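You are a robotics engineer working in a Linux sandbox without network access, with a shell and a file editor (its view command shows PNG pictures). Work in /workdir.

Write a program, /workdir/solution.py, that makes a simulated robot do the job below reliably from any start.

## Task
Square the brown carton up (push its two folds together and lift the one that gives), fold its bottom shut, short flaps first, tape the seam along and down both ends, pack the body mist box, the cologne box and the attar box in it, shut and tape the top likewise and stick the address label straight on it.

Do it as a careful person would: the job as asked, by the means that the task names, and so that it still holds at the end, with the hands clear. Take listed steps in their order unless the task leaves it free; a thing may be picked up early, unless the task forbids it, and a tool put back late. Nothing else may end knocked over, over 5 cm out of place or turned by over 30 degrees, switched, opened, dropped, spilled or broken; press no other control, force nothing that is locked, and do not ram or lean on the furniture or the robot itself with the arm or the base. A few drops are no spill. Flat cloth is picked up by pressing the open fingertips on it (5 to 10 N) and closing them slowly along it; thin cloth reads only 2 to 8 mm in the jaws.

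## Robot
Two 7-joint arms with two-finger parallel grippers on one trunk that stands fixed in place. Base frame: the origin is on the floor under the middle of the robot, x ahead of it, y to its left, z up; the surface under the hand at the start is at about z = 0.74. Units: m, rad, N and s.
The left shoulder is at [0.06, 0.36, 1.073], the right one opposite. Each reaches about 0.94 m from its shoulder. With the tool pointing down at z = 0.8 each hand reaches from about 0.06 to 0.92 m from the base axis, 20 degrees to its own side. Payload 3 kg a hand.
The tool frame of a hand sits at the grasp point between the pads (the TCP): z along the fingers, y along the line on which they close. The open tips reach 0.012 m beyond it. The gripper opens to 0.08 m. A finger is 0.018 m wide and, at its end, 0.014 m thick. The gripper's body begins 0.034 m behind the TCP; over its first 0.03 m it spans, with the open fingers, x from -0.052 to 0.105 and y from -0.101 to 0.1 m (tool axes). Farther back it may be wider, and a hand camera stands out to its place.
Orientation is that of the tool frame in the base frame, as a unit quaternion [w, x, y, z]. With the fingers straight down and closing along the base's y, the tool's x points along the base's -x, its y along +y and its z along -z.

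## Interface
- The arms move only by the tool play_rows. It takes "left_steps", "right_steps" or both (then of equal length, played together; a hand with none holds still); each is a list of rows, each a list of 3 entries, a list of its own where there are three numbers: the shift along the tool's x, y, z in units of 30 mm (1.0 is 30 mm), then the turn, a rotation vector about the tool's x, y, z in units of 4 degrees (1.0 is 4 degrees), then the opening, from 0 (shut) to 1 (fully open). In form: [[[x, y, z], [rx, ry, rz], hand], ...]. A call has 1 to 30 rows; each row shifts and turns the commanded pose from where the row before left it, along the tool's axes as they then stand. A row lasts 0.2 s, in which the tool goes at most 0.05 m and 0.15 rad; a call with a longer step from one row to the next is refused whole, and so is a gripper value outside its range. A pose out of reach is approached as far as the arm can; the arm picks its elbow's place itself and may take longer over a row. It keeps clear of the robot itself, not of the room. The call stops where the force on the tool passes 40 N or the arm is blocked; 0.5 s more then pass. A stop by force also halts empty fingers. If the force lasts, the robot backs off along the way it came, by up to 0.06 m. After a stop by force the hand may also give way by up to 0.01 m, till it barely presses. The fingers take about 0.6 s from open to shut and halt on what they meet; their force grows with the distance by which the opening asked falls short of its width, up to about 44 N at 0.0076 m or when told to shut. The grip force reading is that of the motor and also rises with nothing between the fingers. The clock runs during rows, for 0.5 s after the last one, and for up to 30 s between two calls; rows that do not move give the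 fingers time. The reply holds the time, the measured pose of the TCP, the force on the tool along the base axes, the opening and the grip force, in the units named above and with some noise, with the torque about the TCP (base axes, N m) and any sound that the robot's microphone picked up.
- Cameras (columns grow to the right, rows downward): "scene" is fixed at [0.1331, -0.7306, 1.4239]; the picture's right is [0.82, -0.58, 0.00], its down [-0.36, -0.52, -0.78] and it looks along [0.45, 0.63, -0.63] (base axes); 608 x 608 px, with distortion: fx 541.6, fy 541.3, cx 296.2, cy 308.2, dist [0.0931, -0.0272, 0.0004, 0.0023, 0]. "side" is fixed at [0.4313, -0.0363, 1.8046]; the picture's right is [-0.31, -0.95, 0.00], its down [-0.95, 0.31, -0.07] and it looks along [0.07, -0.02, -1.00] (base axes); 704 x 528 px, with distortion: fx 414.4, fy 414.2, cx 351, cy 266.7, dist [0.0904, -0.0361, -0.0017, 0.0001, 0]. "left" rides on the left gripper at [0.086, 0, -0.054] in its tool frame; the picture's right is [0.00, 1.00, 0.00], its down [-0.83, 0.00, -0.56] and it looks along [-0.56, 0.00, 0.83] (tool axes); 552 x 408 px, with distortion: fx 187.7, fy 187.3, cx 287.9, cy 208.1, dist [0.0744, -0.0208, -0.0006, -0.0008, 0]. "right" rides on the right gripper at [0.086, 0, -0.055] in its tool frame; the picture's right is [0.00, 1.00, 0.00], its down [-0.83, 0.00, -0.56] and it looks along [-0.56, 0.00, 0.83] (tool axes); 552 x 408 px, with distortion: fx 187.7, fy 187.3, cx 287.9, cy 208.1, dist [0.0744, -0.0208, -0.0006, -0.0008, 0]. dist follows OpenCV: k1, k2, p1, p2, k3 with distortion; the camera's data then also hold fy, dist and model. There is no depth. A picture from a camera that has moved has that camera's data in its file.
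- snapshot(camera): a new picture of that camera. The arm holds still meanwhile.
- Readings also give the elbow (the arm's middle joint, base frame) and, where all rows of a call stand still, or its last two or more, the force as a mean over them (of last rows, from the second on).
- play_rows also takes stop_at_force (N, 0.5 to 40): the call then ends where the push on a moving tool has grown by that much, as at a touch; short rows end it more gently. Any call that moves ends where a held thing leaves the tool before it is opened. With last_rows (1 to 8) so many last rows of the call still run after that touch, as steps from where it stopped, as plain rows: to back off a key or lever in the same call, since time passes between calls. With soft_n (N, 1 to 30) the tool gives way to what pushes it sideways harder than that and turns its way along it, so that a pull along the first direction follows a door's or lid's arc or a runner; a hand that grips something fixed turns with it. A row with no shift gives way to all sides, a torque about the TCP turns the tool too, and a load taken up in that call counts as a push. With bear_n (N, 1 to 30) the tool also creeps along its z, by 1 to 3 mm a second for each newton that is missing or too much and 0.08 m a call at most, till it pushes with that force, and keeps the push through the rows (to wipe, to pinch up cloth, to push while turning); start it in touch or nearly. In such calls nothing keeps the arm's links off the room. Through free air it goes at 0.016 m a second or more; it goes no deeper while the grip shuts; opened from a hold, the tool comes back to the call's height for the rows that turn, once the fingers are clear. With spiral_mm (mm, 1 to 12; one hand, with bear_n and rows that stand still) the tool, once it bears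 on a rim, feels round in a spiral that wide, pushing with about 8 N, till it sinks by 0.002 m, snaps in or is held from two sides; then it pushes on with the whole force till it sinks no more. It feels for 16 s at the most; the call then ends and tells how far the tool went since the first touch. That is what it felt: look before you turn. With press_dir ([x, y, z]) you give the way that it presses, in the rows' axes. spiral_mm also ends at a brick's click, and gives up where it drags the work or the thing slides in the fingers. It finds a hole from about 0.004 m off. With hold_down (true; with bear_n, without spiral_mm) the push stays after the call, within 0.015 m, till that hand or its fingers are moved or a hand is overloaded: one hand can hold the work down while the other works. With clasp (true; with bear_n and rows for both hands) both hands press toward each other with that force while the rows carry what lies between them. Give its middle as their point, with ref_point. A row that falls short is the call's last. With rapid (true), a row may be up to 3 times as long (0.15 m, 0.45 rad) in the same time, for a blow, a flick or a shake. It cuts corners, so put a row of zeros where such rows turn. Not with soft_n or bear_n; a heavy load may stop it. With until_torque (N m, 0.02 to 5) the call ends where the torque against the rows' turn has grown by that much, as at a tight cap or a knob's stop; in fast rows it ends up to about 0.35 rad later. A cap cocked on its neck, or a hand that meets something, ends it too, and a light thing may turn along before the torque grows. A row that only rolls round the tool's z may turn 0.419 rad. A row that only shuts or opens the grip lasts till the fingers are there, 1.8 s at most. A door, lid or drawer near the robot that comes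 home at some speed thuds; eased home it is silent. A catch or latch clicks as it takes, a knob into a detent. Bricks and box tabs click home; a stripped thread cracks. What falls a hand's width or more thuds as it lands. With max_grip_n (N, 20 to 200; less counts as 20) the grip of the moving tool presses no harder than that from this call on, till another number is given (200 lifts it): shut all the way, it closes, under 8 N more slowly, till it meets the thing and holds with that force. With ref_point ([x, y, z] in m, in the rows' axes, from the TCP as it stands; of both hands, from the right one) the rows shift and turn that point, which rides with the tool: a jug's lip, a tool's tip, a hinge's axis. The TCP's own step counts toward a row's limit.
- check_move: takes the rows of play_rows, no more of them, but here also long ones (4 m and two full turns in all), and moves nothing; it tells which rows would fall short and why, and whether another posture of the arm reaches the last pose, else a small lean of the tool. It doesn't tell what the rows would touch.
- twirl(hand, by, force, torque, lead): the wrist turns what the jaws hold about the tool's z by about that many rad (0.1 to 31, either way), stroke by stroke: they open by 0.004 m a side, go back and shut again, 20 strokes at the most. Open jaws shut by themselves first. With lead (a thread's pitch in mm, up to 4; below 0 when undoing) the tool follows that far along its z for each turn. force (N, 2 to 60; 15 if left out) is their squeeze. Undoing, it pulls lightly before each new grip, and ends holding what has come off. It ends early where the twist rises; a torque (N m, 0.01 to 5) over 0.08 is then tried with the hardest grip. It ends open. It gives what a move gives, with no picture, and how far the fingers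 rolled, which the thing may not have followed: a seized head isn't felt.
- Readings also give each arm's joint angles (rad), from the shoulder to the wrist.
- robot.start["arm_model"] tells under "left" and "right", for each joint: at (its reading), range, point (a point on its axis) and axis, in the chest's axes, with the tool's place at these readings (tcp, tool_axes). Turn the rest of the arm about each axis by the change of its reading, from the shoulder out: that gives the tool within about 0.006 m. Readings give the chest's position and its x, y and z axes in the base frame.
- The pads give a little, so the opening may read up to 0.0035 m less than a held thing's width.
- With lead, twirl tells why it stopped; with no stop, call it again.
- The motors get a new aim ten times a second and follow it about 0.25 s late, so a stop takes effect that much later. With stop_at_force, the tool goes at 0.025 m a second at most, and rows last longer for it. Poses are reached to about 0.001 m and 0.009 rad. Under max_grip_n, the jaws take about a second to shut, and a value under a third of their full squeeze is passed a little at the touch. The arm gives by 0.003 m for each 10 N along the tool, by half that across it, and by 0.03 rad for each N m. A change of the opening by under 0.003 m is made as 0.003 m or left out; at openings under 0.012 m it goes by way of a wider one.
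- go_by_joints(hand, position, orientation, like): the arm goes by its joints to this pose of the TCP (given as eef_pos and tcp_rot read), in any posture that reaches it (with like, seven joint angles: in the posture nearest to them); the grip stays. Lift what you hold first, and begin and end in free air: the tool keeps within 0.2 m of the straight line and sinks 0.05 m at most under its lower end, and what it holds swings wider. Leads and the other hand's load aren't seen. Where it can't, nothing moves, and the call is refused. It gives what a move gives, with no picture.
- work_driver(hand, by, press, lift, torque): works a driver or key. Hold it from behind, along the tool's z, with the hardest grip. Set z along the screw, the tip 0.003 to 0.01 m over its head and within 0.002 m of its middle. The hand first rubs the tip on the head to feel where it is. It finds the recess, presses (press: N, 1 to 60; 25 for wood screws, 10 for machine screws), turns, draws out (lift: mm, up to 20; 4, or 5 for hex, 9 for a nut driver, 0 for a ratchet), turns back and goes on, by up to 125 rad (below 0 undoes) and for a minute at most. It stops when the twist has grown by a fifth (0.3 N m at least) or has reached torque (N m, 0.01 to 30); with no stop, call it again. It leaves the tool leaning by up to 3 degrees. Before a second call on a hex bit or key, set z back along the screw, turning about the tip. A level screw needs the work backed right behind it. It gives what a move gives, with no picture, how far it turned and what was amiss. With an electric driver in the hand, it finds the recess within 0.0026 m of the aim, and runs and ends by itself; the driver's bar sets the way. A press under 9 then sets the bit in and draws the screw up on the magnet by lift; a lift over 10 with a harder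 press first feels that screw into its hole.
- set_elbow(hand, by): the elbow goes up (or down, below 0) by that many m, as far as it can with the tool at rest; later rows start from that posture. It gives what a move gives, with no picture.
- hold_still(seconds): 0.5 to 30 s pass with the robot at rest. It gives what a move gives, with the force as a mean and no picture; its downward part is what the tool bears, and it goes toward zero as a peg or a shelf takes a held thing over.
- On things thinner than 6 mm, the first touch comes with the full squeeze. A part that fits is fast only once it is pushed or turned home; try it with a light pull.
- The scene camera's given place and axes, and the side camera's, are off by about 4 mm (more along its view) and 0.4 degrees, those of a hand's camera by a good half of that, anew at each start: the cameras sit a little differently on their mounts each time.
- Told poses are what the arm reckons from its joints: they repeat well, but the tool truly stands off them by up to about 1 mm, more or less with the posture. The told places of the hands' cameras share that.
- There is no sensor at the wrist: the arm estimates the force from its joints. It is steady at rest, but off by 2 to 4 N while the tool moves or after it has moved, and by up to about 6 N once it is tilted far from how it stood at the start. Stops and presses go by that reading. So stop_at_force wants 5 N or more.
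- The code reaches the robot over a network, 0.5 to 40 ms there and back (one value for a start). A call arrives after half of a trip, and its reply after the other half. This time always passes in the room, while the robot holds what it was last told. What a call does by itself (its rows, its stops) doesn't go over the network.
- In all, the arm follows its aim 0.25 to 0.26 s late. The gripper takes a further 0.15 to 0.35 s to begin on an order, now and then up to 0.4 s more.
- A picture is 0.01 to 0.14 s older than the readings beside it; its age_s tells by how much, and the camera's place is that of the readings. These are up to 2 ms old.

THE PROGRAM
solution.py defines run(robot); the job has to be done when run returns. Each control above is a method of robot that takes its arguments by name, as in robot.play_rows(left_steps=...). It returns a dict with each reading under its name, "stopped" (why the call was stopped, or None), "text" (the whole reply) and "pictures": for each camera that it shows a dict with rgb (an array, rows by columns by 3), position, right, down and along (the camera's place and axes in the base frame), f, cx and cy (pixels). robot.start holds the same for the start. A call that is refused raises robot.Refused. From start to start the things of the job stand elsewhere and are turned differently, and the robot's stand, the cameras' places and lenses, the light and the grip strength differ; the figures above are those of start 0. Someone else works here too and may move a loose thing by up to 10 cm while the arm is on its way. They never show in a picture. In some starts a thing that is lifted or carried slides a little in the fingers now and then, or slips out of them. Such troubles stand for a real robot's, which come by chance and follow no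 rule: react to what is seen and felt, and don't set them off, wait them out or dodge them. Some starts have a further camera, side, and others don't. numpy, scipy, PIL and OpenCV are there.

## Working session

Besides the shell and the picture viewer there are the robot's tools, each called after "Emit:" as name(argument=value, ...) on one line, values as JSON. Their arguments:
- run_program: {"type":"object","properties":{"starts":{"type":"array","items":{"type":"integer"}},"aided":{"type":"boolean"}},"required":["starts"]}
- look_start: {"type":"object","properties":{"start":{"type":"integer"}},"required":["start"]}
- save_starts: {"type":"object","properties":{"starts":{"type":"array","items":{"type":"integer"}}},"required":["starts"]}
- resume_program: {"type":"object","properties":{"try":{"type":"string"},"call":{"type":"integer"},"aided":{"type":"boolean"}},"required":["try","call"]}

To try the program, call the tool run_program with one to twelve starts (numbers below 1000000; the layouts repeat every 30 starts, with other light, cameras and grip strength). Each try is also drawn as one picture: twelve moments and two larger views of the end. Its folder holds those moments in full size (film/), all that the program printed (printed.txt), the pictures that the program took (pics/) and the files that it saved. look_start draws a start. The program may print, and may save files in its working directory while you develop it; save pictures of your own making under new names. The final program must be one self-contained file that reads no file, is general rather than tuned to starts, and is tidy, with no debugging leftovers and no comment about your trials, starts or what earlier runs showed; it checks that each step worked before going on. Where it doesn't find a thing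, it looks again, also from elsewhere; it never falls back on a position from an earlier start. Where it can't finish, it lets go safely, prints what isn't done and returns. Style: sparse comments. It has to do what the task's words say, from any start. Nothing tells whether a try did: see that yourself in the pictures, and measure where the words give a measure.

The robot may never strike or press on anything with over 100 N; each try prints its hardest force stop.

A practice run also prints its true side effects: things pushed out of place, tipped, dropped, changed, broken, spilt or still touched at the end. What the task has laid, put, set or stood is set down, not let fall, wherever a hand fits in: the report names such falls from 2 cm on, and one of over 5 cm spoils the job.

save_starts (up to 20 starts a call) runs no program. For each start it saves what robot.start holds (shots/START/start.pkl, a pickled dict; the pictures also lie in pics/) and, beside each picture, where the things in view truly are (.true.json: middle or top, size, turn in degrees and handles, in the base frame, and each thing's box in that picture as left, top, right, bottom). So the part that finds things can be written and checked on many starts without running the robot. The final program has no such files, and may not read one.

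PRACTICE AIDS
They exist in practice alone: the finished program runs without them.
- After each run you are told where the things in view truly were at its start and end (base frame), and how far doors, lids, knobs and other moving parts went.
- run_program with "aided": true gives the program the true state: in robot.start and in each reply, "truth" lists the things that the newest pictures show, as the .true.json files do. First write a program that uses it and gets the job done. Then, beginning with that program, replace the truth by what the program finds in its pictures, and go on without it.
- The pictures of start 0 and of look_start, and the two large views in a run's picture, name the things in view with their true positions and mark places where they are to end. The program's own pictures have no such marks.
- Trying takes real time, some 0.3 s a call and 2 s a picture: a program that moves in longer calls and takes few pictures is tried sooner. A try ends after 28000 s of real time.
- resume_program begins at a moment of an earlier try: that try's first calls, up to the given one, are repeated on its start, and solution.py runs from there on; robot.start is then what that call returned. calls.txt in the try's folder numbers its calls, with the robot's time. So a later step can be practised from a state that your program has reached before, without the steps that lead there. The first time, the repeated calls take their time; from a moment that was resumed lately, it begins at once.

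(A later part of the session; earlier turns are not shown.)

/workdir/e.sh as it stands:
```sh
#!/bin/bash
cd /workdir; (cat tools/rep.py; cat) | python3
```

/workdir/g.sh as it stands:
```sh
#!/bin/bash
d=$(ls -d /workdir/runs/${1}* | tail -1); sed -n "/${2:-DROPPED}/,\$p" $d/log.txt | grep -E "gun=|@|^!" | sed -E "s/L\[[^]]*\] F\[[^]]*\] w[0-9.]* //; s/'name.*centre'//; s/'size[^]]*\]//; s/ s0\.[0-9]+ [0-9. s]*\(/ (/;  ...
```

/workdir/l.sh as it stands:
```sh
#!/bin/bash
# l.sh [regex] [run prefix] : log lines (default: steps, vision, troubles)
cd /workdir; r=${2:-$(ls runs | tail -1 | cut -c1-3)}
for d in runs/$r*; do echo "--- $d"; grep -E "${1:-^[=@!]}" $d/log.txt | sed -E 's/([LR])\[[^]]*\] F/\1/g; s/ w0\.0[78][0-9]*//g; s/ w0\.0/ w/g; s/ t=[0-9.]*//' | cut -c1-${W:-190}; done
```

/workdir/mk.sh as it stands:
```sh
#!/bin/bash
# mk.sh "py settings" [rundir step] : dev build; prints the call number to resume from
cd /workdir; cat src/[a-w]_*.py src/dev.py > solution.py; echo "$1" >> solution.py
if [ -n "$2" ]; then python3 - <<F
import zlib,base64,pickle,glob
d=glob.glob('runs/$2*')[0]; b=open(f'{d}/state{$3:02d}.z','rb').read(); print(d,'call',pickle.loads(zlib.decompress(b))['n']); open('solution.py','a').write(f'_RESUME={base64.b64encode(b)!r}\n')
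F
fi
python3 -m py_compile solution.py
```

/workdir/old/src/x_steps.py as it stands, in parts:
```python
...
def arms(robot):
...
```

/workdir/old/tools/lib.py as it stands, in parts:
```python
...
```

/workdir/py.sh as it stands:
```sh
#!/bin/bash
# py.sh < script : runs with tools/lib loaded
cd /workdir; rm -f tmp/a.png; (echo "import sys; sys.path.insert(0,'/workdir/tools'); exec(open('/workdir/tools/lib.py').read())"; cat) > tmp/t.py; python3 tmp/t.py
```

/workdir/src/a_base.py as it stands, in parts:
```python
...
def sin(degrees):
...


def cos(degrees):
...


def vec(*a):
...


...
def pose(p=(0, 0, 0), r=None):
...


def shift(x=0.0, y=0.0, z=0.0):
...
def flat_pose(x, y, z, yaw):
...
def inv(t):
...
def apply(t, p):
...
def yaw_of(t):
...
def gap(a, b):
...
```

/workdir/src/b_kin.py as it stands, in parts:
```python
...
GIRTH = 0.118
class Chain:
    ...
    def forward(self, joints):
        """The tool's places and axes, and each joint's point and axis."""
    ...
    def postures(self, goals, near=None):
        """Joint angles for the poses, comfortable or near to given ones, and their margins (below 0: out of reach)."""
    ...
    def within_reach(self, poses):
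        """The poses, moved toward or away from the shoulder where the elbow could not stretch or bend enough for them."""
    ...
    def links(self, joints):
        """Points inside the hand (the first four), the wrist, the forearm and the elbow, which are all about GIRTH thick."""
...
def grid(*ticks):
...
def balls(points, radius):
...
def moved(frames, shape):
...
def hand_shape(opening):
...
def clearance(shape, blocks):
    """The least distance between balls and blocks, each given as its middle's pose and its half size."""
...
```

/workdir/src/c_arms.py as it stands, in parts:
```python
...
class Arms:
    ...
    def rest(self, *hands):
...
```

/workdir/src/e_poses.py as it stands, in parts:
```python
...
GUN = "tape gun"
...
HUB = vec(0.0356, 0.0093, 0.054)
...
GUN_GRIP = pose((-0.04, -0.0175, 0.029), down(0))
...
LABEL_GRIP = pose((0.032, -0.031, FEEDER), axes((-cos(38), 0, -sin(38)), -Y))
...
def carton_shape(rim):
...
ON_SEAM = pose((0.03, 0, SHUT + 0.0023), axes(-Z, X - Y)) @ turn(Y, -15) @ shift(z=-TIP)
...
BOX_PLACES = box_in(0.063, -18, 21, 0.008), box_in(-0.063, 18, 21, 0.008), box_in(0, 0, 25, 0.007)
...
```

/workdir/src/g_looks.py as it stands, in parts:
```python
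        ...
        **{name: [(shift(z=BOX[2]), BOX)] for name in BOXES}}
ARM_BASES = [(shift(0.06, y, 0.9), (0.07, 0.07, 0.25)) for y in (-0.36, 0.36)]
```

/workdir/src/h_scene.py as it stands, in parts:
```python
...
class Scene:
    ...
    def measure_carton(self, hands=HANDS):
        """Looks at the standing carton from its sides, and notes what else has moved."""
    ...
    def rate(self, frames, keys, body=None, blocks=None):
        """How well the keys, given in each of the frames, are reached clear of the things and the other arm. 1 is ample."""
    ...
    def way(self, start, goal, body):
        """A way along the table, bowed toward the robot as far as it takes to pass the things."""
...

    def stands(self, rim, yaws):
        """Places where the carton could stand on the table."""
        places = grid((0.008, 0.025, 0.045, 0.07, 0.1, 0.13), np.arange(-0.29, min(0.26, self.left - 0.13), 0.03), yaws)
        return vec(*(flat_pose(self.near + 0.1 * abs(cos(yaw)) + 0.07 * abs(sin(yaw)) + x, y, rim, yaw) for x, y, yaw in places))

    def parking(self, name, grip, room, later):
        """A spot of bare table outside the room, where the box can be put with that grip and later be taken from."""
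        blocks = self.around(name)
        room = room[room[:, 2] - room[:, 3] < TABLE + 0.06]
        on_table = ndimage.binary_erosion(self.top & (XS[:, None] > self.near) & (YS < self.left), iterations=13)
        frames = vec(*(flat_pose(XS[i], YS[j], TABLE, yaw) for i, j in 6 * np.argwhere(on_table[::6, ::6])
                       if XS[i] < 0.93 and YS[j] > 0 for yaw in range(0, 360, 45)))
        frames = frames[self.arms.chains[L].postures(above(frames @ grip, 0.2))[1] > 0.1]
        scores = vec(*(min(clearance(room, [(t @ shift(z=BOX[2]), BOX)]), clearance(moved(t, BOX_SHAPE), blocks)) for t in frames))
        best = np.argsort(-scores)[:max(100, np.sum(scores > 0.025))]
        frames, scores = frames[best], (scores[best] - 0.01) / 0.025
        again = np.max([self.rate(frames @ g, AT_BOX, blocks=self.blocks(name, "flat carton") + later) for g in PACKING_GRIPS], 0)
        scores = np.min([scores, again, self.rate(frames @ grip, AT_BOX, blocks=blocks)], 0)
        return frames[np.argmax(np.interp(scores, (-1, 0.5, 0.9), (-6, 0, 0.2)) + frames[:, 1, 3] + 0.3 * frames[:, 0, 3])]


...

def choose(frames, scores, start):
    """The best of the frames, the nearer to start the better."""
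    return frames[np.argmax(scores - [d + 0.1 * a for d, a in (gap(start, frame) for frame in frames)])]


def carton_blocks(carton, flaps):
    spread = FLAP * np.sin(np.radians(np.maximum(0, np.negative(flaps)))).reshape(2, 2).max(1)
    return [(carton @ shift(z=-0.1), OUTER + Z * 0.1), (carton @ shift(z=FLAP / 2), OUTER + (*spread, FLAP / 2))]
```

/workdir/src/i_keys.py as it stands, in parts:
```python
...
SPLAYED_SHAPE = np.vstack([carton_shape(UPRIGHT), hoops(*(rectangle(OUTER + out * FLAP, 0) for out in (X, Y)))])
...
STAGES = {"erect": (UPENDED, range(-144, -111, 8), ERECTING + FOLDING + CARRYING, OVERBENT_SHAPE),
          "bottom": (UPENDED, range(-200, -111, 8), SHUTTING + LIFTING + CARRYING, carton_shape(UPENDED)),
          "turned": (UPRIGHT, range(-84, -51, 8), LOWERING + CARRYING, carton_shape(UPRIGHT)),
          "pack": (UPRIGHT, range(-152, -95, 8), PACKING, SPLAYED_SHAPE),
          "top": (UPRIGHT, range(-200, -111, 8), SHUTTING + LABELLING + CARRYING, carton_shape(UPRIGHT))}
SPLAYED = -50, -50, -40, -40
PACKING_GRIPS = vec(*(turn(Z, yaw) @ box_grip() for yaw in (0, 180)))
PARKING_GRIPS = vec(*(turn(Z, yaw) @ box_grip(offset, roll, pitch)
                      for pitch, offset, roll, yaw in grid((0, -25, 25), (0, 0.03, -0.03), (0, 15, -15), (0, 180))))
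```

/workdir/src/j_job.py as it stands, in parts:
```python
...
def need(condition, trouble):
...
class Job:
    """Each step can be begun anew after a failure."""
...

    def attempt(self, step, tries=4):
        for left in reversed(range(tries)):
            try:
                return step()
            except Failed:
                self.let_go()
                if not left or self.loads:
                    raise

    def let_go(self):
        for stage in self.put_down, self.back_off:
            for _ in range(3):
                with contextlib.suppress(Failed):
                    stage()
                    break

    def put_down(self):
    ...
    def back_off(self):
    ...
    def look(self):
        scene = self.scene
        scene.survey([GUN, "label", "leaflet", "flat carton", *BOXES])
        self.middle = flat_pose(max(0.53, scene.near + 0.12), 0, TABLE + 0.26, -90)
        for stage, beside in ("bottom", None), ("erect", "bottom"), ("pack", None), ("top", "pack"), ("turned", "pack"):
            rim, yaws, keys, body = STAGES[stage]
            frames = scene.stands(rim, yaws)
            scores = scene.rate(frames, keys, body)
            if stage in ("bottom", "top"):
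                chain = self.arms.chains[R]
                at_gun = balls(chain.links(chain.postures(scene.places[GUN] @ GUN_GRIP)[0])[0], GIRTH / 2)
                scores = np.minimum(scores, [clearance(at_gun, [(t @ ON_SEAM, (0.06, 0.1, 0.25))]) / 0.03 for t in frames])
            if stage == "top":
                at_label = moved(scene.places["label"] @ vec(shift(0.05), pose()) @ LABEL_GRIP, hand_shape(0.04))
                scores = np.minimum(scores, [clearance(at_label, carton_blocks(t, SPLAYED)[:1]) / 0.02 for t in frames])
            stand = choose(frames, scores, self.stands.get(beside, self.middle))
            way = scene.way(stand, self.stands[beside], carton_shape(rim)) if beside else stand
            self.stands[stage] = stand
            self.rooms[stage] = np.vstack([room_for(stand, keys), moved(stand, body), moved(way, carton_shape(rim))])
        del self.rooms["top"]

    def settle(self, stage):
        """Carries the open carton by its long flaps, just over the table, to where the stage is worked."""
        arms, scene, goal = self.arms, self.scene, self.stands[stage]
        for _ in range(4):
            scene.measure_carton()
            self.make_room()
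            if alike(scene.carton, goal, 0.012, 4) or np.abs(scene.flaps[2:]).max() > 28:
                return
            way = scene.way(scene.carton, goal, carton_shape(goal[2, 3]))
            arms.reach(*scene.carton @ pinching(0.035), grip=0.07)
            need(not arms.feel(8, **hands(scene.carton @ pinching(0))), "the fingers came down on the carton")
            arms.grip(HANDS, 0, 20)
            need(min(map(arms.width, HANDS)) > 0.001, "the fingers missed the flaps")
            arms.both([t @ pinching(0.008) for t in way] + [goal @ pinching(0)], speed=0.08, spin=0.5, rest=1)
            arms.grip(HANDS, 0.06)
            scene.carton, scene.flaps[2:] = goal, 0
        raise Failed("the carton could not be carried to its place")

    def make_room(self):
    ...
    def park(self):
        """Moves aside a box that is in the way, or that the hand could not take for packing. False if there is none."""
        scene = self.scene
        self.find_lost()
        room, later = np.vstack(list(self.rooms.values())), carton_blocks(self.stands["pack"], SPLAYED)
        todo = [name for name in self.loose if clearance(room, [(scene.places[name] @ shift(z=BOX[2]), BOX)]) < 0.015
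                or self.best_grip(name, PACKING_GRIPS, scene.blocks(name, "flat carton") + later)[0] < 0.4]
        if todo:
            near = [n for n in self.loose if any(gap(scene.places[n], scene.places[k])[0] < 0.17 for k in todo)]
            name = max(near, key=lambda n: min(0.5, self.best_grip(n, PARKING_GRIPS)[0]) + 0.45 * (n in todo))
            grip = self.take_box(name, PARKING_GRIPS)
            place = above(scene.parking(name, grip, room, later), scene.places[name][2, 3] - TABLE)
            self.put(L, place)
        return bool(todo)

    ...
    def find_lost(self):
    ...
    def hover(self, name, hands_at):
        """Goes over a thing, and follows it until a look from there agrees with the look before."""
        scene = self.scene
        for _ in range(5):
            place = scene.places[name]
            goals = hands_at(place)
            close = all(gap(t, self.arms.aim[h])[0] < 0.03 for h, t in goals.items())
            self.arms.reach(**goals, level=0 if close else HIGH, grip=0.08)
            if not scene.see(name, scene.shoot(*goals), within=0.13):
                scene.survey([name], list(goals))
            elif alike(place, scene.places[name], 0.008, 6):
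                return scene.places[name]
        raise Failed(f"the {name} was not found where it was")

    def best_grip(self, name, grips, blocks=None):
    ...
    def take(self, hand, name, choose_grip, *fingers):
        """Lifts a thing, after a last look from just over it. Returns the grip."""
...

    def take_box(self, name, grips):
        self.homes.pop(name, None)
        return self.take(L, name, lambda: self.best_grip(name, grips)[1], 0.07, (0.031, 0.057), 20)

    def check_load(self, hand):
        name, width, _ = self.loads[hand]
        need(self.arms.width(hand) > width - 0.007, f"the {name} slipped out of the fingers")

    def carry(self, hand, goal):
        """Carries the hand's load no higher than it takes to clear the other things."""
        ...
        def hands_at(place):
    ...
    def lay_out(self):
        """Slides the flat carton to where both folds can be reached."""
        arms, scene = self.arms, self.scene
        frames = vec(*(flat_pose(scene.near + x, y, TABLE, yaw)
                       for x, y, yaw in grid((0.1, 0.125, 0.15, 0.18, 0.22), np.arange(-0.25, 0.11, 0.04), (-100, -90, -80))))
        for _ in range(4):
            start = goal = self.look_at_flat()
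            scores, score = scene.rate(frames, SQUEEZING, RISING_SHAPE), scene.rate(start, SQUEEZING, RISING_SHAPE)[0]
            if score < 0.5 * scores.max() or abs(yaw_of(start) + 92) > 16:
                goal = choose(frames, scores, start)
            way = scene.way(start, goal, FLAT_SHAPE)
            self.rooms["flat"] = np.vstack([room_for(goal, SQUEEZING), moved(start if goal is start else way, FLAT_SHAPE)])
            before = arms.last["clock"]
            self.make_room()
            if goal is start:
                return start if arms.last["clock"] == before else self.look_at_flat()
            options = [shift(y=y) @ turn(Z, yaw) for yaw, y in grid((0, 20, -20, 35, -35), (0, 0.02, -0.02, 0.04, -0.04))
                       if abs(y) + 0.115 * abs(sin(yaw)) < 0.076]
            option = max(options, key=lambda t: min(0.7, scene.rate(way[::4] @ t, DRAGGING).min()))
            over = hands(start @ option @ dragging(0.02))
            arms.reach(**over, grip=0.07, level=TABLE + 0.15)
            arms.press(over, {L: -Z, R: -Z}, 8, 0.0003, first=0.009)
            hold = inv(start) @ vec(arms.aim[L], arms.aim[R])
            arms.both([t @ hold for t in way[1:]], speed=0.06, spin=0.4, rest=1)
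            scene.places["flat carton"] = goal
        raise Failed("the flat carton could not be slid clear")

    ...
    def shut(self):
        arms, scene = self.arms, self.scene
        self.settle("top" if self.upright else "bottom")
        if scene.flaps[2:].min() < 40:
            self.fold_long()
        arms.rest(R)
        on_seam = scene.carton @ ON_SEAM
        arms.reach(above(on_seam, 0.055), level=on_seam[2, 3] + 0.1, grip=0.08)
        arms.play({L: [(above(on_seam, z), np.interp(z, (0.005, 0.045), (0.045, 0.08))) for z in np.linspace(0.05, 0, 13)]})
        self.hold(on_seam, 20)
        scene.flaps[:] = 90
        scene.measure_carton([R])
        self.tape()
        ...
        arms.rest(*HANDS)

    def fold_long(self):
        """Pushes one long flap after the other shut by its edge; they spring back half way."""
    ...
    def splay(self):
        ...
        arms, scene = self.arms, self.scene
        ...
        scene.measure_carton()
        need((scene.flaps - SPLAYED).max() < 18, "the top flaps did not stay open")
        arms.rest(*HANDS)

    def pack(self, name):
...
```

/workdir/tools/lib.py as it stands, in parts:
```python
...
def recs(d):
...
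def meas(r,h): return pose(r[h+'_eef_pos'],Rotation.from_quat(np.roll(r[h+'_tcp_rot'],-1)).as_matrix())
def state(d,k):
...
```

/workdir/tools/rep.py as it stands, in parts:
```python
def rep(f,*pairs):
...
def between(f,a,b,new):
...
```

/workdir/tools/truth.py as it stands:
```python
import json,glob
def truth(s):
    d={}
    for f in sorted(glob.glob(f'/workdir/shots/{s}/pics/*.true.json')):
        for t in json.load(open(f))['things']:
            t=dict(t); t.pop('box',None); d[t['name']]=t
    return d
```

```bash
cd /workdir && ./e.sh <<'E'
rep('j_job.py','''            self.fold_long()
        arms.rest(R)
''','''            self.fold_long()
            scene.measure_carton()
        arms.rest(R)
''')
E
cat src/i_keys.py; grep -h "== 1 " runs/063_start*/log.txt | cut -c40-; grep -m4 "@see" runs/063_start74/log.txt; grep -n "def links" -A12 src/b_kin.py; grep -n "^GIRTH" src/*.py
```

```text
# ---------------------------------------------------------------- what each stage asks of the arms
# A key holds, for one hand or both, a pose in the carton's frame and the shape of the hand with its load.

def pair_keys(opening, *pairs):
    return [{hand: (t, hand_shape(opening)) for hand, t in zip(HANDS, pair)} for pair in pairs]


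def room_for(frame, keys):
    return np.vstack([moved(frame @ t, shape) for key in keys for t, shape in key.values()])


# The line between two opposite upright edges, about which the carton is turned over: before and after.
DIAGONAL = shift(z=-0.051) @ turn(Z, 31.75)
TURNED_DIAGONAL = shift(z=-0.041) @ turn(Z, -31.75) @ turn(X, 180)
WITH_GUN = np.vstack([hand_shape(0.02), moved(inv(GUN_GRIP), GUN_SHAPE)])
WITH_BOX = np.vstack([hand_shape(0.05), balls(grid(np.linspace(-0.06, 0.06, 5), [0], [0.012]), 0.035)])
FLAT_SHAPE = hoops(rectangle(FLAT, 0.005), rectangle(FLAT * 0.6, 0.005))
RISING_SHAPE = hoops(*(rectangle(FLAT, z) for z in (0.005, 0.04, FEEDER)))
OVERBENT_SHAPE = hoops(*(apply(turn(Z, 38), vec((-0.075, 0, z), (0.073, -0.145, z), (0.075, 0, z), (-0.073, 0.145, z)))
                         for z in (-0.15, -0.093, FLAP)))
SPLAYED_SHAPE = np.vstack([carton_shape(UPRIGHT), hoops(*(rectangle(OUTER + out * FLAP, 0) for out in (X, Y)))])
DRAGGING = pair_keys(0.07, dragging(0.005), dragging(0.1))
SQUEEZING = pair_keys(0.05, at_folds(0.014), above(at_folds(0.014), 0.1), lifting_fold(25))
ERECTING = pair_keys(0.05, FOLD_LINE @ between_folds(OVERBEND), FOLD_LINE @ between_folds(60, gap_width=0.02))
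CARRYING = pair_keys(0.06, pinching(0))
FOLDING = pair_keys(0.08, pushing(-0.02, 0.045), pushing(0.024, -0.024))
SHUTTING = pair_keys(0.08, (ON_SHORT_FLAPS, on_edge(Y, -10)), (ON_SHORT_FLAPS, on_edge(Y, 56)),
                     (OVER_NEAR_FLAP, on_edge(Y, 56)), (on_edge(-Y, -15), on_edge(Y, 56)),
                     (on_edge(-Y, 28), on_edge(Y, 88))) + [
    {L: (left, hand_shape(0.08)), R: (rolling(*point), WITH_GUN)}
    for left, point in ((ON_SEAM, (*UP_FIRST_END[0][:3], -65, -0.02)), (ON_SEAM, UP_FIRST_END[0]), (ON_SEAM, ONTO_SEAM[-1]),
                        (BESIDE_SEAM, DOWN_SECOND_END[-1]), (BESIDE_SEAM, (*CUTTING[2], -0.03)))]
LIFTING = pair_keys(0.036, *(DIAGONAL @ clasping(width, 76) for width in (0, 0.025)))
LOWERING = pair_keys(0.036, *(TURNED_DIAGONAL @ clasping(width, 104) for width in (0, 0.025)))
PACKING = pair_keys(0.04, *(splaying(axis, angle) for axis in (X, Y) for angle in (16, -90)), pushing(-0.08, 0.02, 20),
                    pushing(0.024, -0.02, 20), raising(-65), raising(15)) + [{L: (t, hand_shape(0.06))} for t in BOX_PLACES] + CARRYING
LABELLING = pair_keys(0.03, (ON_LABEL, labelling(0)), (ON_LABEL, labelling(0, 0.04)))
AT_GUN = [{R: (shift(z=-back), hand_shape(0.06))} for back in (0, 0.06)]
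AT_BOX = [{L: (shift(z=-back), hand_shape(0.07))} for back in (0, 0.06, 0.12, 0.25)]
# For each stage: the height of the rim, the yaws to choose from, the keys, and the carton's shape.
STAGES = {"erect": (UPENDED, range(-144, -111, 8), ERECTING + FOLDING + CARRYING, OVERBENT_SHAPE),
          "bottom": (UPENDED, range(-200, -111, 8), SHUTTING + LIFTING + CARRYING, carton_shape(UPENDED)),
          "turned": (UPRIGHT, range(-84, -51, 8), LOWERING + CARRYING, carton_shape(UPRIGHT)),
          "pack": (UPRIGHT, range(-152, -95, 8), PACKING, SPLAYED_SHAPE),
          "top": (UPRIGHT, range(-200, -111, 8), SHUTTING + LABELLING + CARRYING, carton_shape(UPRIGHT))}
SPLAYED = -50, -50, -40, -40
PACKING_GRIPS = vec(*(turn(Z, yaw) @ box_grip() for yaw in (0, 180)))
PARKING_GRIPS = vec(*(turn(Z, yaw) @ box_grip(offset, roll, pitch)
                      for pitch, offset, roll, yaw in grid((0, -25, 25), (0, 0.03, -0.03), (0, 15, -15), (0, 180))))
 68 b(0.422,0.040,-144) e(0.421,0.040,-136) p(0.497,0.130,-144) t(0.480,0.160,-176) t(0.455,0.070,-84)
 65 b(0.486,-0.080,-152) e(0.487,-0.050,-144) p(0.541,0.070,-152) t(0.555,0.070,176) t(0.530,0.070,-84)
 86 b(0.491,-0.080,-152) e(0.517,-0.080,-144) p(0.517,0.100,-144) t(0.462,0.100,-168) t(0.505,0.100,-84)
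 83 b(0.446,0.040,-152) e(0.447,0.040,-144) p(0.476,0.070,-152) t(0.467,0.100,-168) t(0.435,0.070,-84)
 66 b(0.466,-0.020,-152) e(0.437,0.010,-128) p(0.497,0.130,-144) t(0.438,0.100,-160) t(0.485,0.130,-84)
 78 b(0.446,0.040,-152) e(0.447,0.040,-144) p(0.476,0.070,-152) t(0.467,0.070,-168) t(0.405,0.040,-84)
 82 b(0.437,0.010,-144) e(0.437,0.010,-144) p(0.521,0.070,-152) t(0.505,0.100,-176) t(0.480,0.100,-84)
 69 b(0.442,-0.020,-144) e(0.442,0.010,-144) p(0.471,0.220,-152) t(0.425,0.250,-176) t(0.461,0.100,-60)
 71 b(0.417,0.040,-144) e(0.417,0.040,-144) p(0.476,0.100,-152) t(0.443,0.100,-160) t(0.435,0.070,-84)
 69 b(0.471,-0.020,-152) e(0.472,-0.020,-144) p(0.517,0.100,-144) t(0.530,0.100,176) t(0.505,0.100,-84)
@see tape gun s0.70 0.60 (0.450,-0.484,14) err -1,1,1.0
@see label s0.87 0.74 (0.613,0.125,-65) err -3,1,-1.0
@see leaflet s0.90 0.49 (0.806,-0.251,-80) err -3,-2,-0.5
@see flat carton s0.89 0.82 (0.469,-0.144,-96) err -3,2,-0.3
65:    def links(self, joints):
66-        """Points inside the hand (the first four), the wrist, the forearm and the elbow, which are all about GIRTH thick."""
67-        p, r, points, directions = self.forward(joints)
68-        wrist, along = points[:, 5], directions[:, 4]
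69-        forearm = along * ((points[:, 3] - wrist) * along).sum(1, keepdims=True)
70-        hand = [p + r @ (0, y, z) for y, z in ((-0.04, -0.1), (0.04, -0.1), (0, -0.17), (0, -0.235))]
71-        arm = [wrist + forearm * part + directions[:, 5] * aside
72-               for part, aside in ((0, 0), (0, 0.07), (0.2, 0.06), (0.4, 0.035), (0.6, 0), (0.8, 0))]
73-        return np.stack(hand + arm + [points[:, 3] + directions[:, 3] * aside for aside in (-0.055, 0, 0.055)], 1)
74-
75-
76-def grid(*ticks):
77-    return np.array(list(itertools.product(*ticks)), float)
src/b_kin.py:7:GIRTH = 0.118
```

```bash
cd /workdir && ./py.sh <<'E'
d='runs/063_start74'; st=state(d,1)
class Rb: start=st['start']
job=Job(Rb); job.__dict__.update(st['job']); sc=job.scene; sc.__dict__.update(st['scene']); print(sc.near,sc.left)
for stage in 'pack','top':
    rim,yaws,keys,body=STAGES[stage]; fr=sc.stands(rim,yaws); s=sc.rate(fr,keys,body); S=[s]
    if stage=='top':
        chain=job.arms.chains[R]; at_gun = balls(chain.links(chain.postures(sc.places[GUN] @ GUN_GRIP)[0])[0], GIRTH / 2)
        S.append(np.minimum(s, [clearance(at_gun, [(t @ ON_SEAM, (0.06, 0.1, 0.25))]) / 0.03 for t in fr]))
        at_label = moved(sc.places["label"] @ vec(shift(0.05), pose()) @ LABEL_GRIP, hand_shape(0.04))
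        S.append(np.minimum(S[-1], [clearance(at_label, carton_blocks(t, SPLAYED)[:1]) / 0.02 for t in fr]))
    for s in S:
        print(stage,' '.join(f'{y:.2f}:{s[m].max():.2f}({yaw_of(fr[m][s[m].argmax()]):.0f})' for y in np.unique(fr[:,1,3].round(3)) if y>-0.1 for m in [abs(fr[:,1,3]-y)<1e-3]))
r=[r for n,k,r in recs(d) if r['call']==449][0]; ch=job.arms.chains[L]; q=np.array(r['left_joint angles']); print(q,ch.forward(q[None])[2][0].round(3)[:4]); G=meas(r,R)@inv(GUN_GRIP); print(apply(G,vec((-0.153,-0.018,0.03),HUB)),meas(r,R)[:3,3],apply(meas(r,R),(0.1,0,-0.06)),apply(meas(r,R),vec((0,0.1,-0.06),(0,-0.1,-0.06)))); print(job.arms.chains[R].links(np.array(r['right_joint angles'])[None])[0].round(2)[:7])
print(ch.postures(meas(r,L))[0])
E
```

```text
0.2200000000000001 0.4900000000000013
pack -0.08:-0.29(-136) -0.05:0.01(-144) -0.02:0.25(-152) 0.01:0.28(-152) 0.04:0.41(-152) 0.07:0.49(-144) 0.10:0.48(-144) 0.13:0.36(-152) 0.16:0.20(-152) 0.19:0.27(-136) 0.22:0.69(-152) 0.25:0.63(-152)
top -0.08:0.47(-152) -0.05:-0.13(-160) -0.02:0.15(168) 0.01:0.17(176) 0.04:0.48(176) 0.07:-0.05(-144) 0.10:-0.17(-152) 0.13:-0.07(-152) 0.16:0.19(-160) 0.19:0.38(-168) 0.22:0.35(-176) 0.25:0.58(-176)
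top -0.08:0.47(-152) -0.05:-0.13(-160) -0.02:0.15(168) 0.01:0.17(176) 0.04:0.48(176) 0.07:-0.05(-144) 0.10:-0.17(-152) 0.13:-0.07(-152) 0.16:0.19(-160) 0.19:0.38(-168) 0.22:0.35(-176) 0.25:0.58(-176)
top -0.08:0.20(-152) -0.05:-0.35(-112) -0.02:-0.56(-152) 0.01:-0.56(-168) 0.04:-0.46(-144) 0.07:-0.05(-144) 0.10:-0.17(-152) 0.13:-0.07(-152) 0.16:0.19(-160) 0.19:0.38(-168) 0.22:0.35(-176) 0.25:0.58(-176)
[ 0.005 -0.01  -0.051  2.749  1.086  0.728 -2.513] [[0.06  0.36  1.073]
 [0.06  0.36  1.073]
 [0.057 0.36  1.389]
 [0.139 0.364 1.39 ]]
[[0.0885 0.2328 1.039 ]
 [0.2545 0.2183 0.9434]] [0.1773 0.2389 0.9693] [0.1024 0.1745 1.0313] [[0.2426 0.1825 1.0477]
 [0.1188 0.1755 0.8908]]
[[ 0.16  0.14  0.94]
 [ 0.21  0.14  1.  ]
 [ 0.19  0.07  0.97]
 [ 0.19  0.    0.97]
 [ 0.19  0.03  1.06]
 [ 0.26  0.04  1.06]
 [ 0.25 -0.    1.12]]
[[-0.0217 -0.0103 -0.0222  2.749   1.0836  0.7263 -2.5096]]
```

```bash
cd /workdir && sed -n '/== 6/,/#383/p' runs/063_start71/log.txt | grep -v "^pic" | sed -E 's/ t=[0-9.]+//; s/(\.[0-9]{3})[0-9]/\1/g; s/stopped in.*/STOP/' | cut -c1-150; sed -n '1,64p' src/b_kin.py | sed -n '/def postures/,$p'
```

```text
== 6 packing the body mist box call 364 real 1587
#365 hover.take L[0.820,0.435,1.049] F[-2,-2,1] w0.08 | perfum=[1020,732,802]y-92t0
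#366 hover.take L[0.819,0.435,0.913] F[0,-1,0] w0.08 | perfum=[1020,810,802]y-89t0
@see body mist box s0.67 0.99 0.43 0.99 0.27 (0.820,0.400,-90) err -0,-0,0.2
#368 take.take_box L[0.819,0.435,0.823] F[-2,-1,1] w0.08 | body m=[827,399,758]y0t0
@still_there 72 body mist box left 0.89 True
#370 grasp.take L[0.818,0.435,0.808] F[-1,-2,1] w0.069 | body m=[891,386,758]y0t0
!#371 grasp.take L[0.819,0.435,0.788] F[-1,-1,1] w0.069 STOP
#372 grasp.take L[0.818,0.436,0.822] F[0,-1,1] w0.069 
#373 hover.take L[0.819,0.436,1.048] F[-1,0,-1] w0.069 | perfum=[1020,732,802]y-92t0
#374 hover.take L[0.819,0.436,1.049] F[0,-1,0] w0.08 
#375 hover.take L[0.819,0.435,0.914] F[0,-2,0] w0.08 | perfum=[1020,810,802]y-89t0
@see body mist box s0.62 0.91 0.22 0.17 0.34 (0.890,0.386,-90) err -1,-0,0.2
#377 hover.take L[0.819,0.436,1.049] F[-2,-1,0] w0.08 | perfum=[1020,732,802]y-92t0
#378 hover.take L[0.829,0.417,1.050] F[-1,0,1] w0.08 
!#379 hover.take L[0.855,0.419,0.991] F[-1,-1,0] w0.08 left hand out of reach, approached as far as the arm can: row 3 (row 3: the arm is stretched; s
!FAILED a pose was out of reach pack take_box take hover reach
#381 put_down.let_go L[0.855,0.419,0.991] F[-1,-1,0] w0.08 R[0.479,-0.33,1.1] F[1,-4,1] w0.079 
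!#382 back_off.let_go L[0.853,0.419,1.003] F[0,-1,0] w0.08 R[0.479,-0.330,1.118] F[2,-4,-1] w0.079 left hand out of reach, approached as far as the ar
#383 back_off.let_go R[0.480,-0.329,1.099] F[-1,-4,-1] w0.079 
    def postures(self, goals, near=None):
        """Joint angles for the poses, comfortable or near to given ones, and their margins (below 0: out of reach)."""
        goals = np.reshape(goals, (-1, 4, 4))
        q = np.tile(EASY, (len(goals), 1)) if near is None else np.array(near)
        for k in range(24):
            p, r, points, directions = self.forward(q)
            error = np.hstack([goals[:, :3, 3] - p, np.cross(r[:, :, 2], goals[:, :3, 2])])
            columns = np.concatenate([np.cross(directions, p[:, None] - points), directions], 2)
            free = (EASY - q) * EASE * (k < 18 and near is None)
            wanted = error - np.einsum("nji,nj->ni", columns, free)
            weights = np.linalg.solve(columns.transpose(0, 2, 1) @ columns + 1e-3 * np.eye(6), wanted[..., None])
            step = (columns @ weights)[..., 0] + free
            q += step / np.maximum(1, np.abs(step).max(1, keepdims=True) / 0.4)
            q[:, :6] = np.clip(q, self.low, self.high)[:, :6]
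        p, r, _, directions = self.forward(q)
        sine = (np.cross(r[:, :, 0], goals[:, :3, 0]) * directions[:, 6]).sum(1)
        twist = np.arctan2(sine, (r[:, :, 0] * goals[:, :3, 0]).sum(1))
        q[:, 6] = EASY[6] + wrap(q[:, 6] + twist - EASY[6], 2 * math.pi)
        bent = np.minimum(q[:, 3] - 0.8, q[:, 5] + 0.15)
        margin = np.minimum((np.minimum(q - self.low, self.high - q) * (1, 1, 1, 1.3, 1, 1, 1)).min(1), bent)
        return q, margin - 10 * np.linalg.norm(error, axis=1)

    def within_reach(self, poses):
        """The poses, moved toward or away from the shoulder where the elbow could not stretch or bend enough for them."""
        poses = np.array(poses)
        for _ in range(12):
            elbows = self.postures(poses)[0][:, 3]
            steps = 0.01 * (elbows > self.high[3] - 0.01) - 0.015 * (elbows < 0.8)
            if not steps.any():
                break
            for t, step in zip(poses, steps):
                t[:2, 3] += step * unit((apply(t, -0.21 * Z) - self.points[1])[:2])
        return poses
```

```bash
cd /workdir && ./e.sh <<'E'
rep('g_looks.py','''ARM_BASES = [(shift(0.06, y, 0.9), (0.07, 0.07, 0.25)) for y in (-0.36, 0.36)]''','''ARM_BASES = [(shift(0.06, y, z), half) for y in (-0.36, 0.36)
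             for z, half in ((0.9, (0.07, 0.07, 0.25)), (1.073, (0.07, 0.135, 0.075)))]''')
between('h_scene.py','    def stands(self, rim, yaws):','    def parking(','''    def best_stand(self, rim, yaws, merit):
        """Where on the table the carton stands best: first coarsely, then finely."""
        options = coarse = grid((0.008, 0.025, 0.045, 0.07, 0.1, 0.13), np.arange(-0.29, min(0.26, self.left - 0.13), 0.03), yaws)
        for _ in range(2):
            frames = vec(*(flat_pose(self.near + 0.1 * abs(cos(yaw)) + 0.07 * abs(sin(yaw)) + x, y, rim, yaw)
                           for x, y, yaw in options))
            best = np.argsort(-merit(frames))[:5]
            options = np.vstack(options[best, None] + grid((-0.01, 0, 0.01), (-0.011, 0, 0.011), (-3, 0, 3)))
            options = np.clip(options, coarse.min(0), coarse.max(0))
        return frames[best[0]]

''')
between('h_scene.py','def choose(frames, scores, start):','def carton_blocks','''def detours(start, frames):
    return vec(*(d + 0.1 * a for d, a in (gap(start, frame) for frame in frames)))


''')
rep('j_job.py','goal = choose(frames, scores, start)','goal = frames[np.argmax(scores - detours(start, frames))]')
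between('j_job.py','            frames = scene.stands(rim, yaws)','            way = scene.way(stand, self.stands[beside]','''            near = self.stands.get(beside, self.middle)
            stand = scene.best_stand(rim, yaws, lambda frames: self.fitness(stage, frames) - detours(near, frames))
''')
rep('j_job.py','way = scene.way(stand, self.stands[beside], carton_shape(rim))','way = scene.way(stand, near, carton_shape(rim))',
'''    def settle(self, stage):''','''    def fitness(self, stage, frames):
        """How well the stage can be worked with the carton in each frame, and the gun and the label be taken."""
        scene, chain = self.scene, self.arms.chains[R]
        scores = [scene.rate(frames, *STAGES[stage][2:])]
        if stage in ("bottom", "top"):
            at_gun = balls(chain.links(chain.postures(scene.places[GUN] @ GUN_GRIP)[0])[0], GIRTH / 2)
            scores.append([clearance(at_gun, [(t @ ON_SEAM, (0.06, 0.1, 0.25))]) / 0.03 for t in frames])
        if stage == "top":
            at_label = moved(scene.places["label"] @ vec(shift(0.05), pose()) @ LABEL_GRIP, hand_shape(0.04))
            scores.append([clearance(at_label, carton_blocks(t, SPLAYED)[:1]) / 0.02 for t in frames])
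        return np.min(scores, 0)

    def settle(self, stage):''',
'def attempt(self, step, tries=4):','def attempt(self, step, tries=6):',
'''        for stage in self.put_down, self.back_off:
            for _ in range(3):
                with contextlib.suppress(Failed):
                    stage()
                    break
''','''        for _ in range(4):
            with contextlib.suppress(Failed):
                try:
                    return self.put_down()
                finally:
                    self.back_off()
''',
'''            goals = hands_at(place)
''','''            goals = {h: self.arms.chains[h].within_reach([t])[0] for h, t in hands_at(place).items()}
''',
'''    def take_box(self, name, grips):
        self.homes.pop(name, None)
        return self.take(L, name, lambda: self.best_grip(name, grips)[1], 0.07, (0.031, 0.057), 20)
''','''    def take_box(self, name, grips):
        def choose_grip():
            score, grip = self.best_grip(name, grips)
            need(score > -0.3 or grips is PARKING_GRIPS, f"the {name} lies where it cannot be taken for packing")
            return grip

        self.homes.pop(name, None)
        return self.take(L, name, choose_grip, 0.07, (0.031, 0.057), 20)
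''',
'''            self.find_lost()
            goal = scene.carton @ BOX_PLACES''','''            self.find_lost()
            if self.best_grip(name, PACKING_GRIPS)[0] < 0:
                self.make_room()
            goal = scene.carton @ BOX_PLACES''',
'''        need((scene.flaps - SPLAYED).max() < 18, "the top flaps did not stay open")
''','''        need((scene.flaps - SPLAYED).max() < 18, "the top flaps did not stay open")
        self.rooms = {"pack": moved(scene.carton, SPLAYED_SHAPE)}
''')
E
grep -n "choose(\|\.stands(" tools/*.py | head; (OMP_NUM_THREADS=1 python3 tools/dry.py > tmp/dry.txt 2>&1 &) ; sleep 560; cat ds.sh; grep -c == tmp/dry.txt
```

```text
#!/bin/bash
awk '/^==/{h=$2; next} {print h, $0}' /workdir/tmp/dry.txt | grep -vE " l.body-K=2$| ..q4=0.0.$" | cut -c1-120
30
```

```bash
cd /workdir && ./ds.sh | grep -v '^26 ' | head -40; grep == tmp/dry.txt | sed -E 's/ t=.*cpu=[0-9]+//; s/ near / /' | awk '{print $2,$3,$4,$6,$7}' | paste - - | cut -c1-170
```

```text
1   11.take_label:600<stick_label r.JUMP=-32
4   11.take_label:600<stick_label r.JUMP=-36
7   1.carry:330<put l.JUMP=-30
12   1.squeeze:389<erect r.cam-tape=8
15   1.carry:330<put l.JUMP=-26
17   1.lay_out:374<squeeze ARMS=6
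17   1.lay_out:375<squeeze ARMS=6
17   1.lay_out:377<squeeze ARMS=7
19   3.fold_long:486<shut ARMS=6
22   11.take_label:600<stick_label r.JUMP=-28
27   11.lay_label:635<stick_label r.JUMP=-195
0 0.27 b(0.46,-0.02,-149)0.8 p(0.52,0.07,-149)1.0 t(0.50,0.10,-176)1.0	1 0.27 b(0.43,0.02,-144)0.8 p(0.49,0.10,-144)1.0 t(0.50,0.16,-181)1.0
2 0.23 b(0.42,0.04,-144)0.6 p(0.48,0.10,-147)1.0 t(0.44,0.10,-163)0.9	3 0.22 b(0.42,0.04,-144)0.7 p(0.47,0.09,-147)1.0 t(0.44,0.10,-160)0.9
4 0.27 b(0.42,0.03,-144)0.7 p(0.50,0.13,-141)1.0 t(0.49,0.18,-181)1.0	5 0.23 b(0.42,-0.03,-144)0.5 p(0.48,0.19,-152)0.8 t(0.45,0.21,-176)0.8
6 0.32 b(0.49,-0.07,-152)0.8 p(0.53,0.07,-149)1.0 t(0.54,0.07,-181)1.0	7 0.23 b(0.43,0.02,-144)0.8 p(0.48,0.07,-149)1.0 t(0.47,0.09,-168)0.9
8 0.33 b(0.48,-0.05,-152)0.8 p(0.50,0.07,-149)1.0 t(0.46,0.09,-165)0.9	9 0.37 b(0.50,-0.08,-157)0.8 p(0.53,0.07,-149)1.0 t(0.53,0.08,-179)1.0
10 0.22 b(0.43,0.01,-144)0.8 p(0.47,0.07,-149)1.0 t(0.46,0.09,-165)0.9	11 0.28 b(0.47,-0.04,-149)0.8 p(0.50,0.12,-141)1.0 t(0.49,0.17,-179)0.9
12 0.22 b(0.43,0.01,-144)0.8 p(0.47,0.07,-149)1.0 t(0.46,0.09,-168)0.9	13 0.27 b(0.45,-0.00,-147)0.8 p(0.52,0.07,-149)1.0 t(0.50,0.10,-176)1.0
14 0.22 b(0.43,0.01,-144)0.8 p(0.44,0.07,-141)0.7 t(0.42,0.17,-163)0.5	15 0.22 b(0.42,0.03,-144)0.8 p(0.47,0.09,-147)1.0 t(0.45,0.10,-163)0.9
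16 0.33 b(0.48,-0.05,-152)0.8 p(0.56,0.06,-149)1.0 t(0.56,0.05,-184)1.0	17 0.23 b(0.46,-0.02,-147)0.8 p(0.48,0.05,-152)1.0 t(0.47,0.09,-168)0.9
18 0.22 b(0.41,0.03,-144)0.6 p(0.47,0.10,-149)1.0 t(0.44,0.10,-160)0.9	19 0.22 b(0.34,-0.12,-120)0.4 p(0.47,0.15,-152)0.8 t(0.45,0.18,-179)0.8
20 0.28 b(0.47,-0.03,-149)0.8 p(0.53,0.07,-149)1.0 t(0.51,0.09,-176)1.0	21 0.33 b(0.48,-0.05,-152)0.8 p(0.48,0.07,-149)1.0 t(0.45,0.21,-176)0.8
22 0.23 b(0.47,-0.04,-149)0.8 p(0.48,0.10,-144)1.0 t(0.45,0.10,-163)0.9	23 0.23 b(0.47,-0.04,-149)0.8 p(0.48,0.10,-144)1.0 t(0.45,0.10,-163)0.9
24 0.22 b(0.43,0.01,-144)0.8 p(0.47,0.07,-149)1.0 t(0.46,0.09,-165)0.9	25 0.27 b(0.46,-0.02,-149)0.8 p(0.50,0.12,-141)1.0 t(0.49,0.18,-181)1.0
26 0.53 b(0.65,-0.00,-112)-1.0 p(0.64,-0.06,-120)-0.6 t(0.65,0.09,-200)-0.1	27 0.27 b(0.46,-0.02,-149)0.8 p(0.49,0.10,-144)1.0 t(0.49,0.18,-181)1.0
28 0.38 b(0.51,-0.10,-157)0.8 p(0.55,0.06,-149)1.0 t(0.51,0.10,-179)1.0	29 0.33 b(0.48,-0.05,-152)0.8 p(0.56,0.06,-149)1.0 t(0.54,0.07,-181)1.0
```

```bash
cd /workdir && grep -n "JUMP" -B3 -A2 tools/dry.py | cut -c1-260; grep -n "TR" tools/dry.py | cut -c1-200; TR='11\.' OMP_NUM_THREADS=1 python3 tools/dry.py 27 2>&1 | cut -c1-150 | tail -32
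```

```text
109-        q=follow(s.ch[hand],s.T[hand],like)
110-        if q is None: raise s.Refused()
111-        d=gap(fwd(s.ch[hand],(q+s.q[hand])/2)[0],s.T[hand])[0]
112:        if d>0.025: s.worst.setdefault(s.tag(),{})[hand[0]+'.JUMP']=-d
113-        s.q[hand]=q; s.n+=1; s.jumps+=1; s.clock+=1.7; return s.reply()
114-    def hold_still(s,seconds): s.clock+=seconds; s.n+=1; return s.reply()
102:            if os.environ.get('TR') and re.search(os.environ['TR'],tag) and (i%int(os.environ.get('EV',4))==0 or i==n-1): print(tag,i,*[f'{h[0]} {s.T[h][:3,3].round(2)} {s.q[h].round(2)}'+(f' easy
11.lay_label:634<stick_label 1 l [0.49 0.15 0.87] [ 0.23  0.14  0.19  2.5   0.89  0.49 -1.97]
11.lay_label:632<stick_label 0 l [0.49 0.14 0.87] [ 0.24  0.15  0.2   2.49  0.89  0.48 -1.95]
11.lay_label:632<stick_label 1 l [0.49 0.13 0.87] [ 0.26  0.16  0.21  2.48  0.89  0.47 -1.93]
11.lay_label:633<stick_label 0 l [0.49 0.13 0.86] [ 0.25  0.19  0.21  2.47  0.91  0.45 -1.96]
11.lay_label:633<stick_label 0 l [0.49 0.13 0.86] [ 0.25  0.2   0.21  2.47  0.92  0.45 -1.96]
11.lay_label:633<stick_label 4 l [0.49 0.13 0.86] [ 0.25  0.21  0.21  2.47  0.93  0.44 -1.98]
11.lay_label:633<stick_label 6 l [0.49 0.13 0.86] [ 0.25  0.21  0.21  2.47  0.93  0.44 -1.98]
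11.lay_label:634<stick_label 0 l [0.49 0.13 0.87] [ 0.25  0.19  0.21  2.47  0.91  0.45 -1.95]
11.lay_label:634<stick_label 1 l [0.49 0.13 0.87] [ 0.26  0.16  0.2   2.48  0.89  0.47 -1.93]
11.lay_label:632<stick_label 0 l [0.49 0.14 0.87] [ 0.24  0.15  0.19  2.49  0.89  0.48 -1.95]
11.lay_label:632<stick_label 3 l [0.49 0.18 0.87] [ 0.2   0.12  0.16  2.52  0.88  0.52 -2.02]
11.lay_label:633<stick_label 0 l [0.49 0.18 0.86] [ 0.2   0.15  0.16  2.52  0.91  0.5  -2.05]
11.lay_label:633<stick_label 0 l [0.49 0.18 0.86] [ 0.2   0.16  0.17  2.51  0.91  0.49 -2.05]
11.lay_label:633<stick_label 4 l [0.49 0.18 0.86] [ 0.19  0.17  0.17  2.51  0.92  0.49 -2.06]
11.lay_label:633<stick_label 6 l [0.49 0.18 0.86] [ 0.19  0.17  0.17  2.51  0.92  0.49 -2.06]
11.lay_label:634<stick_label 0 l [0.49 0.18 0.87] [ 0.2   0.15  0.16  2.52  0.9   0.5  -2.04]
11.lay_label:634<stick_label 1 l [0.49 0.18 0.87] [ 0.2   0.12  0.16  2.52  0.88  0.52 -2.02]
11.lay_label:635<stick_label 0 l [0.49 0.18 0.9 ] [ 0.2   0.05  0.15  2.53  0.81  0.57 -1.94] r [0.46 0.06 0.95] [-0.74  1.32  1.38  2.49  0.02 -0.17 
11.lay_label:635<stick_label 4 l [0.49 0.18 1.02] [ 0.17 -0.21  0.12  2.48  0.61  0.84 -1.71] r [0.46 0.06 1.03] [-0.8   1.18  1.54  2.51  0.1  -0.11 
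11.lay_label:635<stick_label 5 l [0.49 0.18 1.05] [ 0.16 -0.25  0.12  2.45  0.58  0.91 -1.67] r [0.46 0.06 1.05] [-0.82  1.15  1.58  2.51  0.11 -0.09 
11.lay_label:635<stick_label 0 l [0.49 0.19 1.05] [ 0.14 -0.28  0.12  2.45  0.53  0.94 -1.57] r [0.46 0.03 1.05] [-0.97  1.01  1.65  2.55  0.11  0.03 
11.lay_label:635<stick_label 4 l [0.49 0.25 1.07] [ 0.03 -0.34  0.15  2.44  0.33  1.03 -1.23] r [ 0.47 -0.12  1.07] [-1.58  0.75  2.    2.56 -0.11  0.
11.lay_label:635<stick_label 8 l [0.48 0.3  1.09] [-0.09 -0.39  0.18  2.43  0.17  1.11 -0.93] r [ 0.48 -0.26  1.09] [-1.89  0.75  2.18  2.44 -0.43  1.
11.lay_label:635<stick_label 10 l [0.48 0.33 1.1 ] [-0.15 -0.42  0.2   2.42  0.09  1.13 -0.79] r [ 0.48 -0.33  1.1 ] [-1.97  0.73  2.22  2.38 -0.59  1
11.see_label<_label 0 l [0.48 0.31 1.09] [-0.11 -0.39  0.23  2.42  0.06  1.11 -0.84]
11.see_label<_label 4 l [0.49 0.21 1.05] [ 0.01 -0.24  0.37  2.36 -0.08  1.05 -1.05]
11.see_label<_label 5 l [0.49 0.19 1.04] [ 0.03 -0.18  0.4   2.33 -0.13  1.06 -1.1 ]
11.see_label<_label 0 l [0.49 0.19 1.03] [ 0.03 -0.17  0.4   2.34 -0.13  1.03 -1.09]
== 27 near 0.27 t=820 calls=399 pics=63 jumps=18 cpu=21 b(0.46,-0.02,-149)0.8 e(0.45,-0.01,-123)1.0 p(0.49,0.10,-144)1.0 t(0.49,0.18,-181)1.0 t(0.48,0
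  3.shut:466 l.body-K=2
  10.shut:466 l.body-K=2
  11.lay_label:635<stick_label r.JUMP=-195
```

```bash
cd /workdir && cp -r src bak/src_064 && ./mk.sh "_FAILS=8; _PEEK=(3,8,11)" && cat > t.sh <<'E'
#!/bin/bash
# troubles of a run
cd /workdir; W=400 ./l.sh '^!|== done' $1 | grep -vE "^!#[0-9]+ (put\.|pack ).*force on the tool changed|^!#[0-9]+ [a-z_./J]+ [LR][^a-z]*(w[0-9]* *)?([LR][^a-z]*(w[0-9]* *)?)?hardest" | sed -E "s/hand out of reach, approached as far as the arm can/OOR/; s/; the comma.*(one|far a?|as far) +\|/ |/; s/stopped in row [0-9]+ \((left|right) hand\): //; s/the held thing left the tool(; the comman?)?/SLIP/" | cut -c1-${W:-150}
E
chmod +x t.sh
```

```text
(no output)
```

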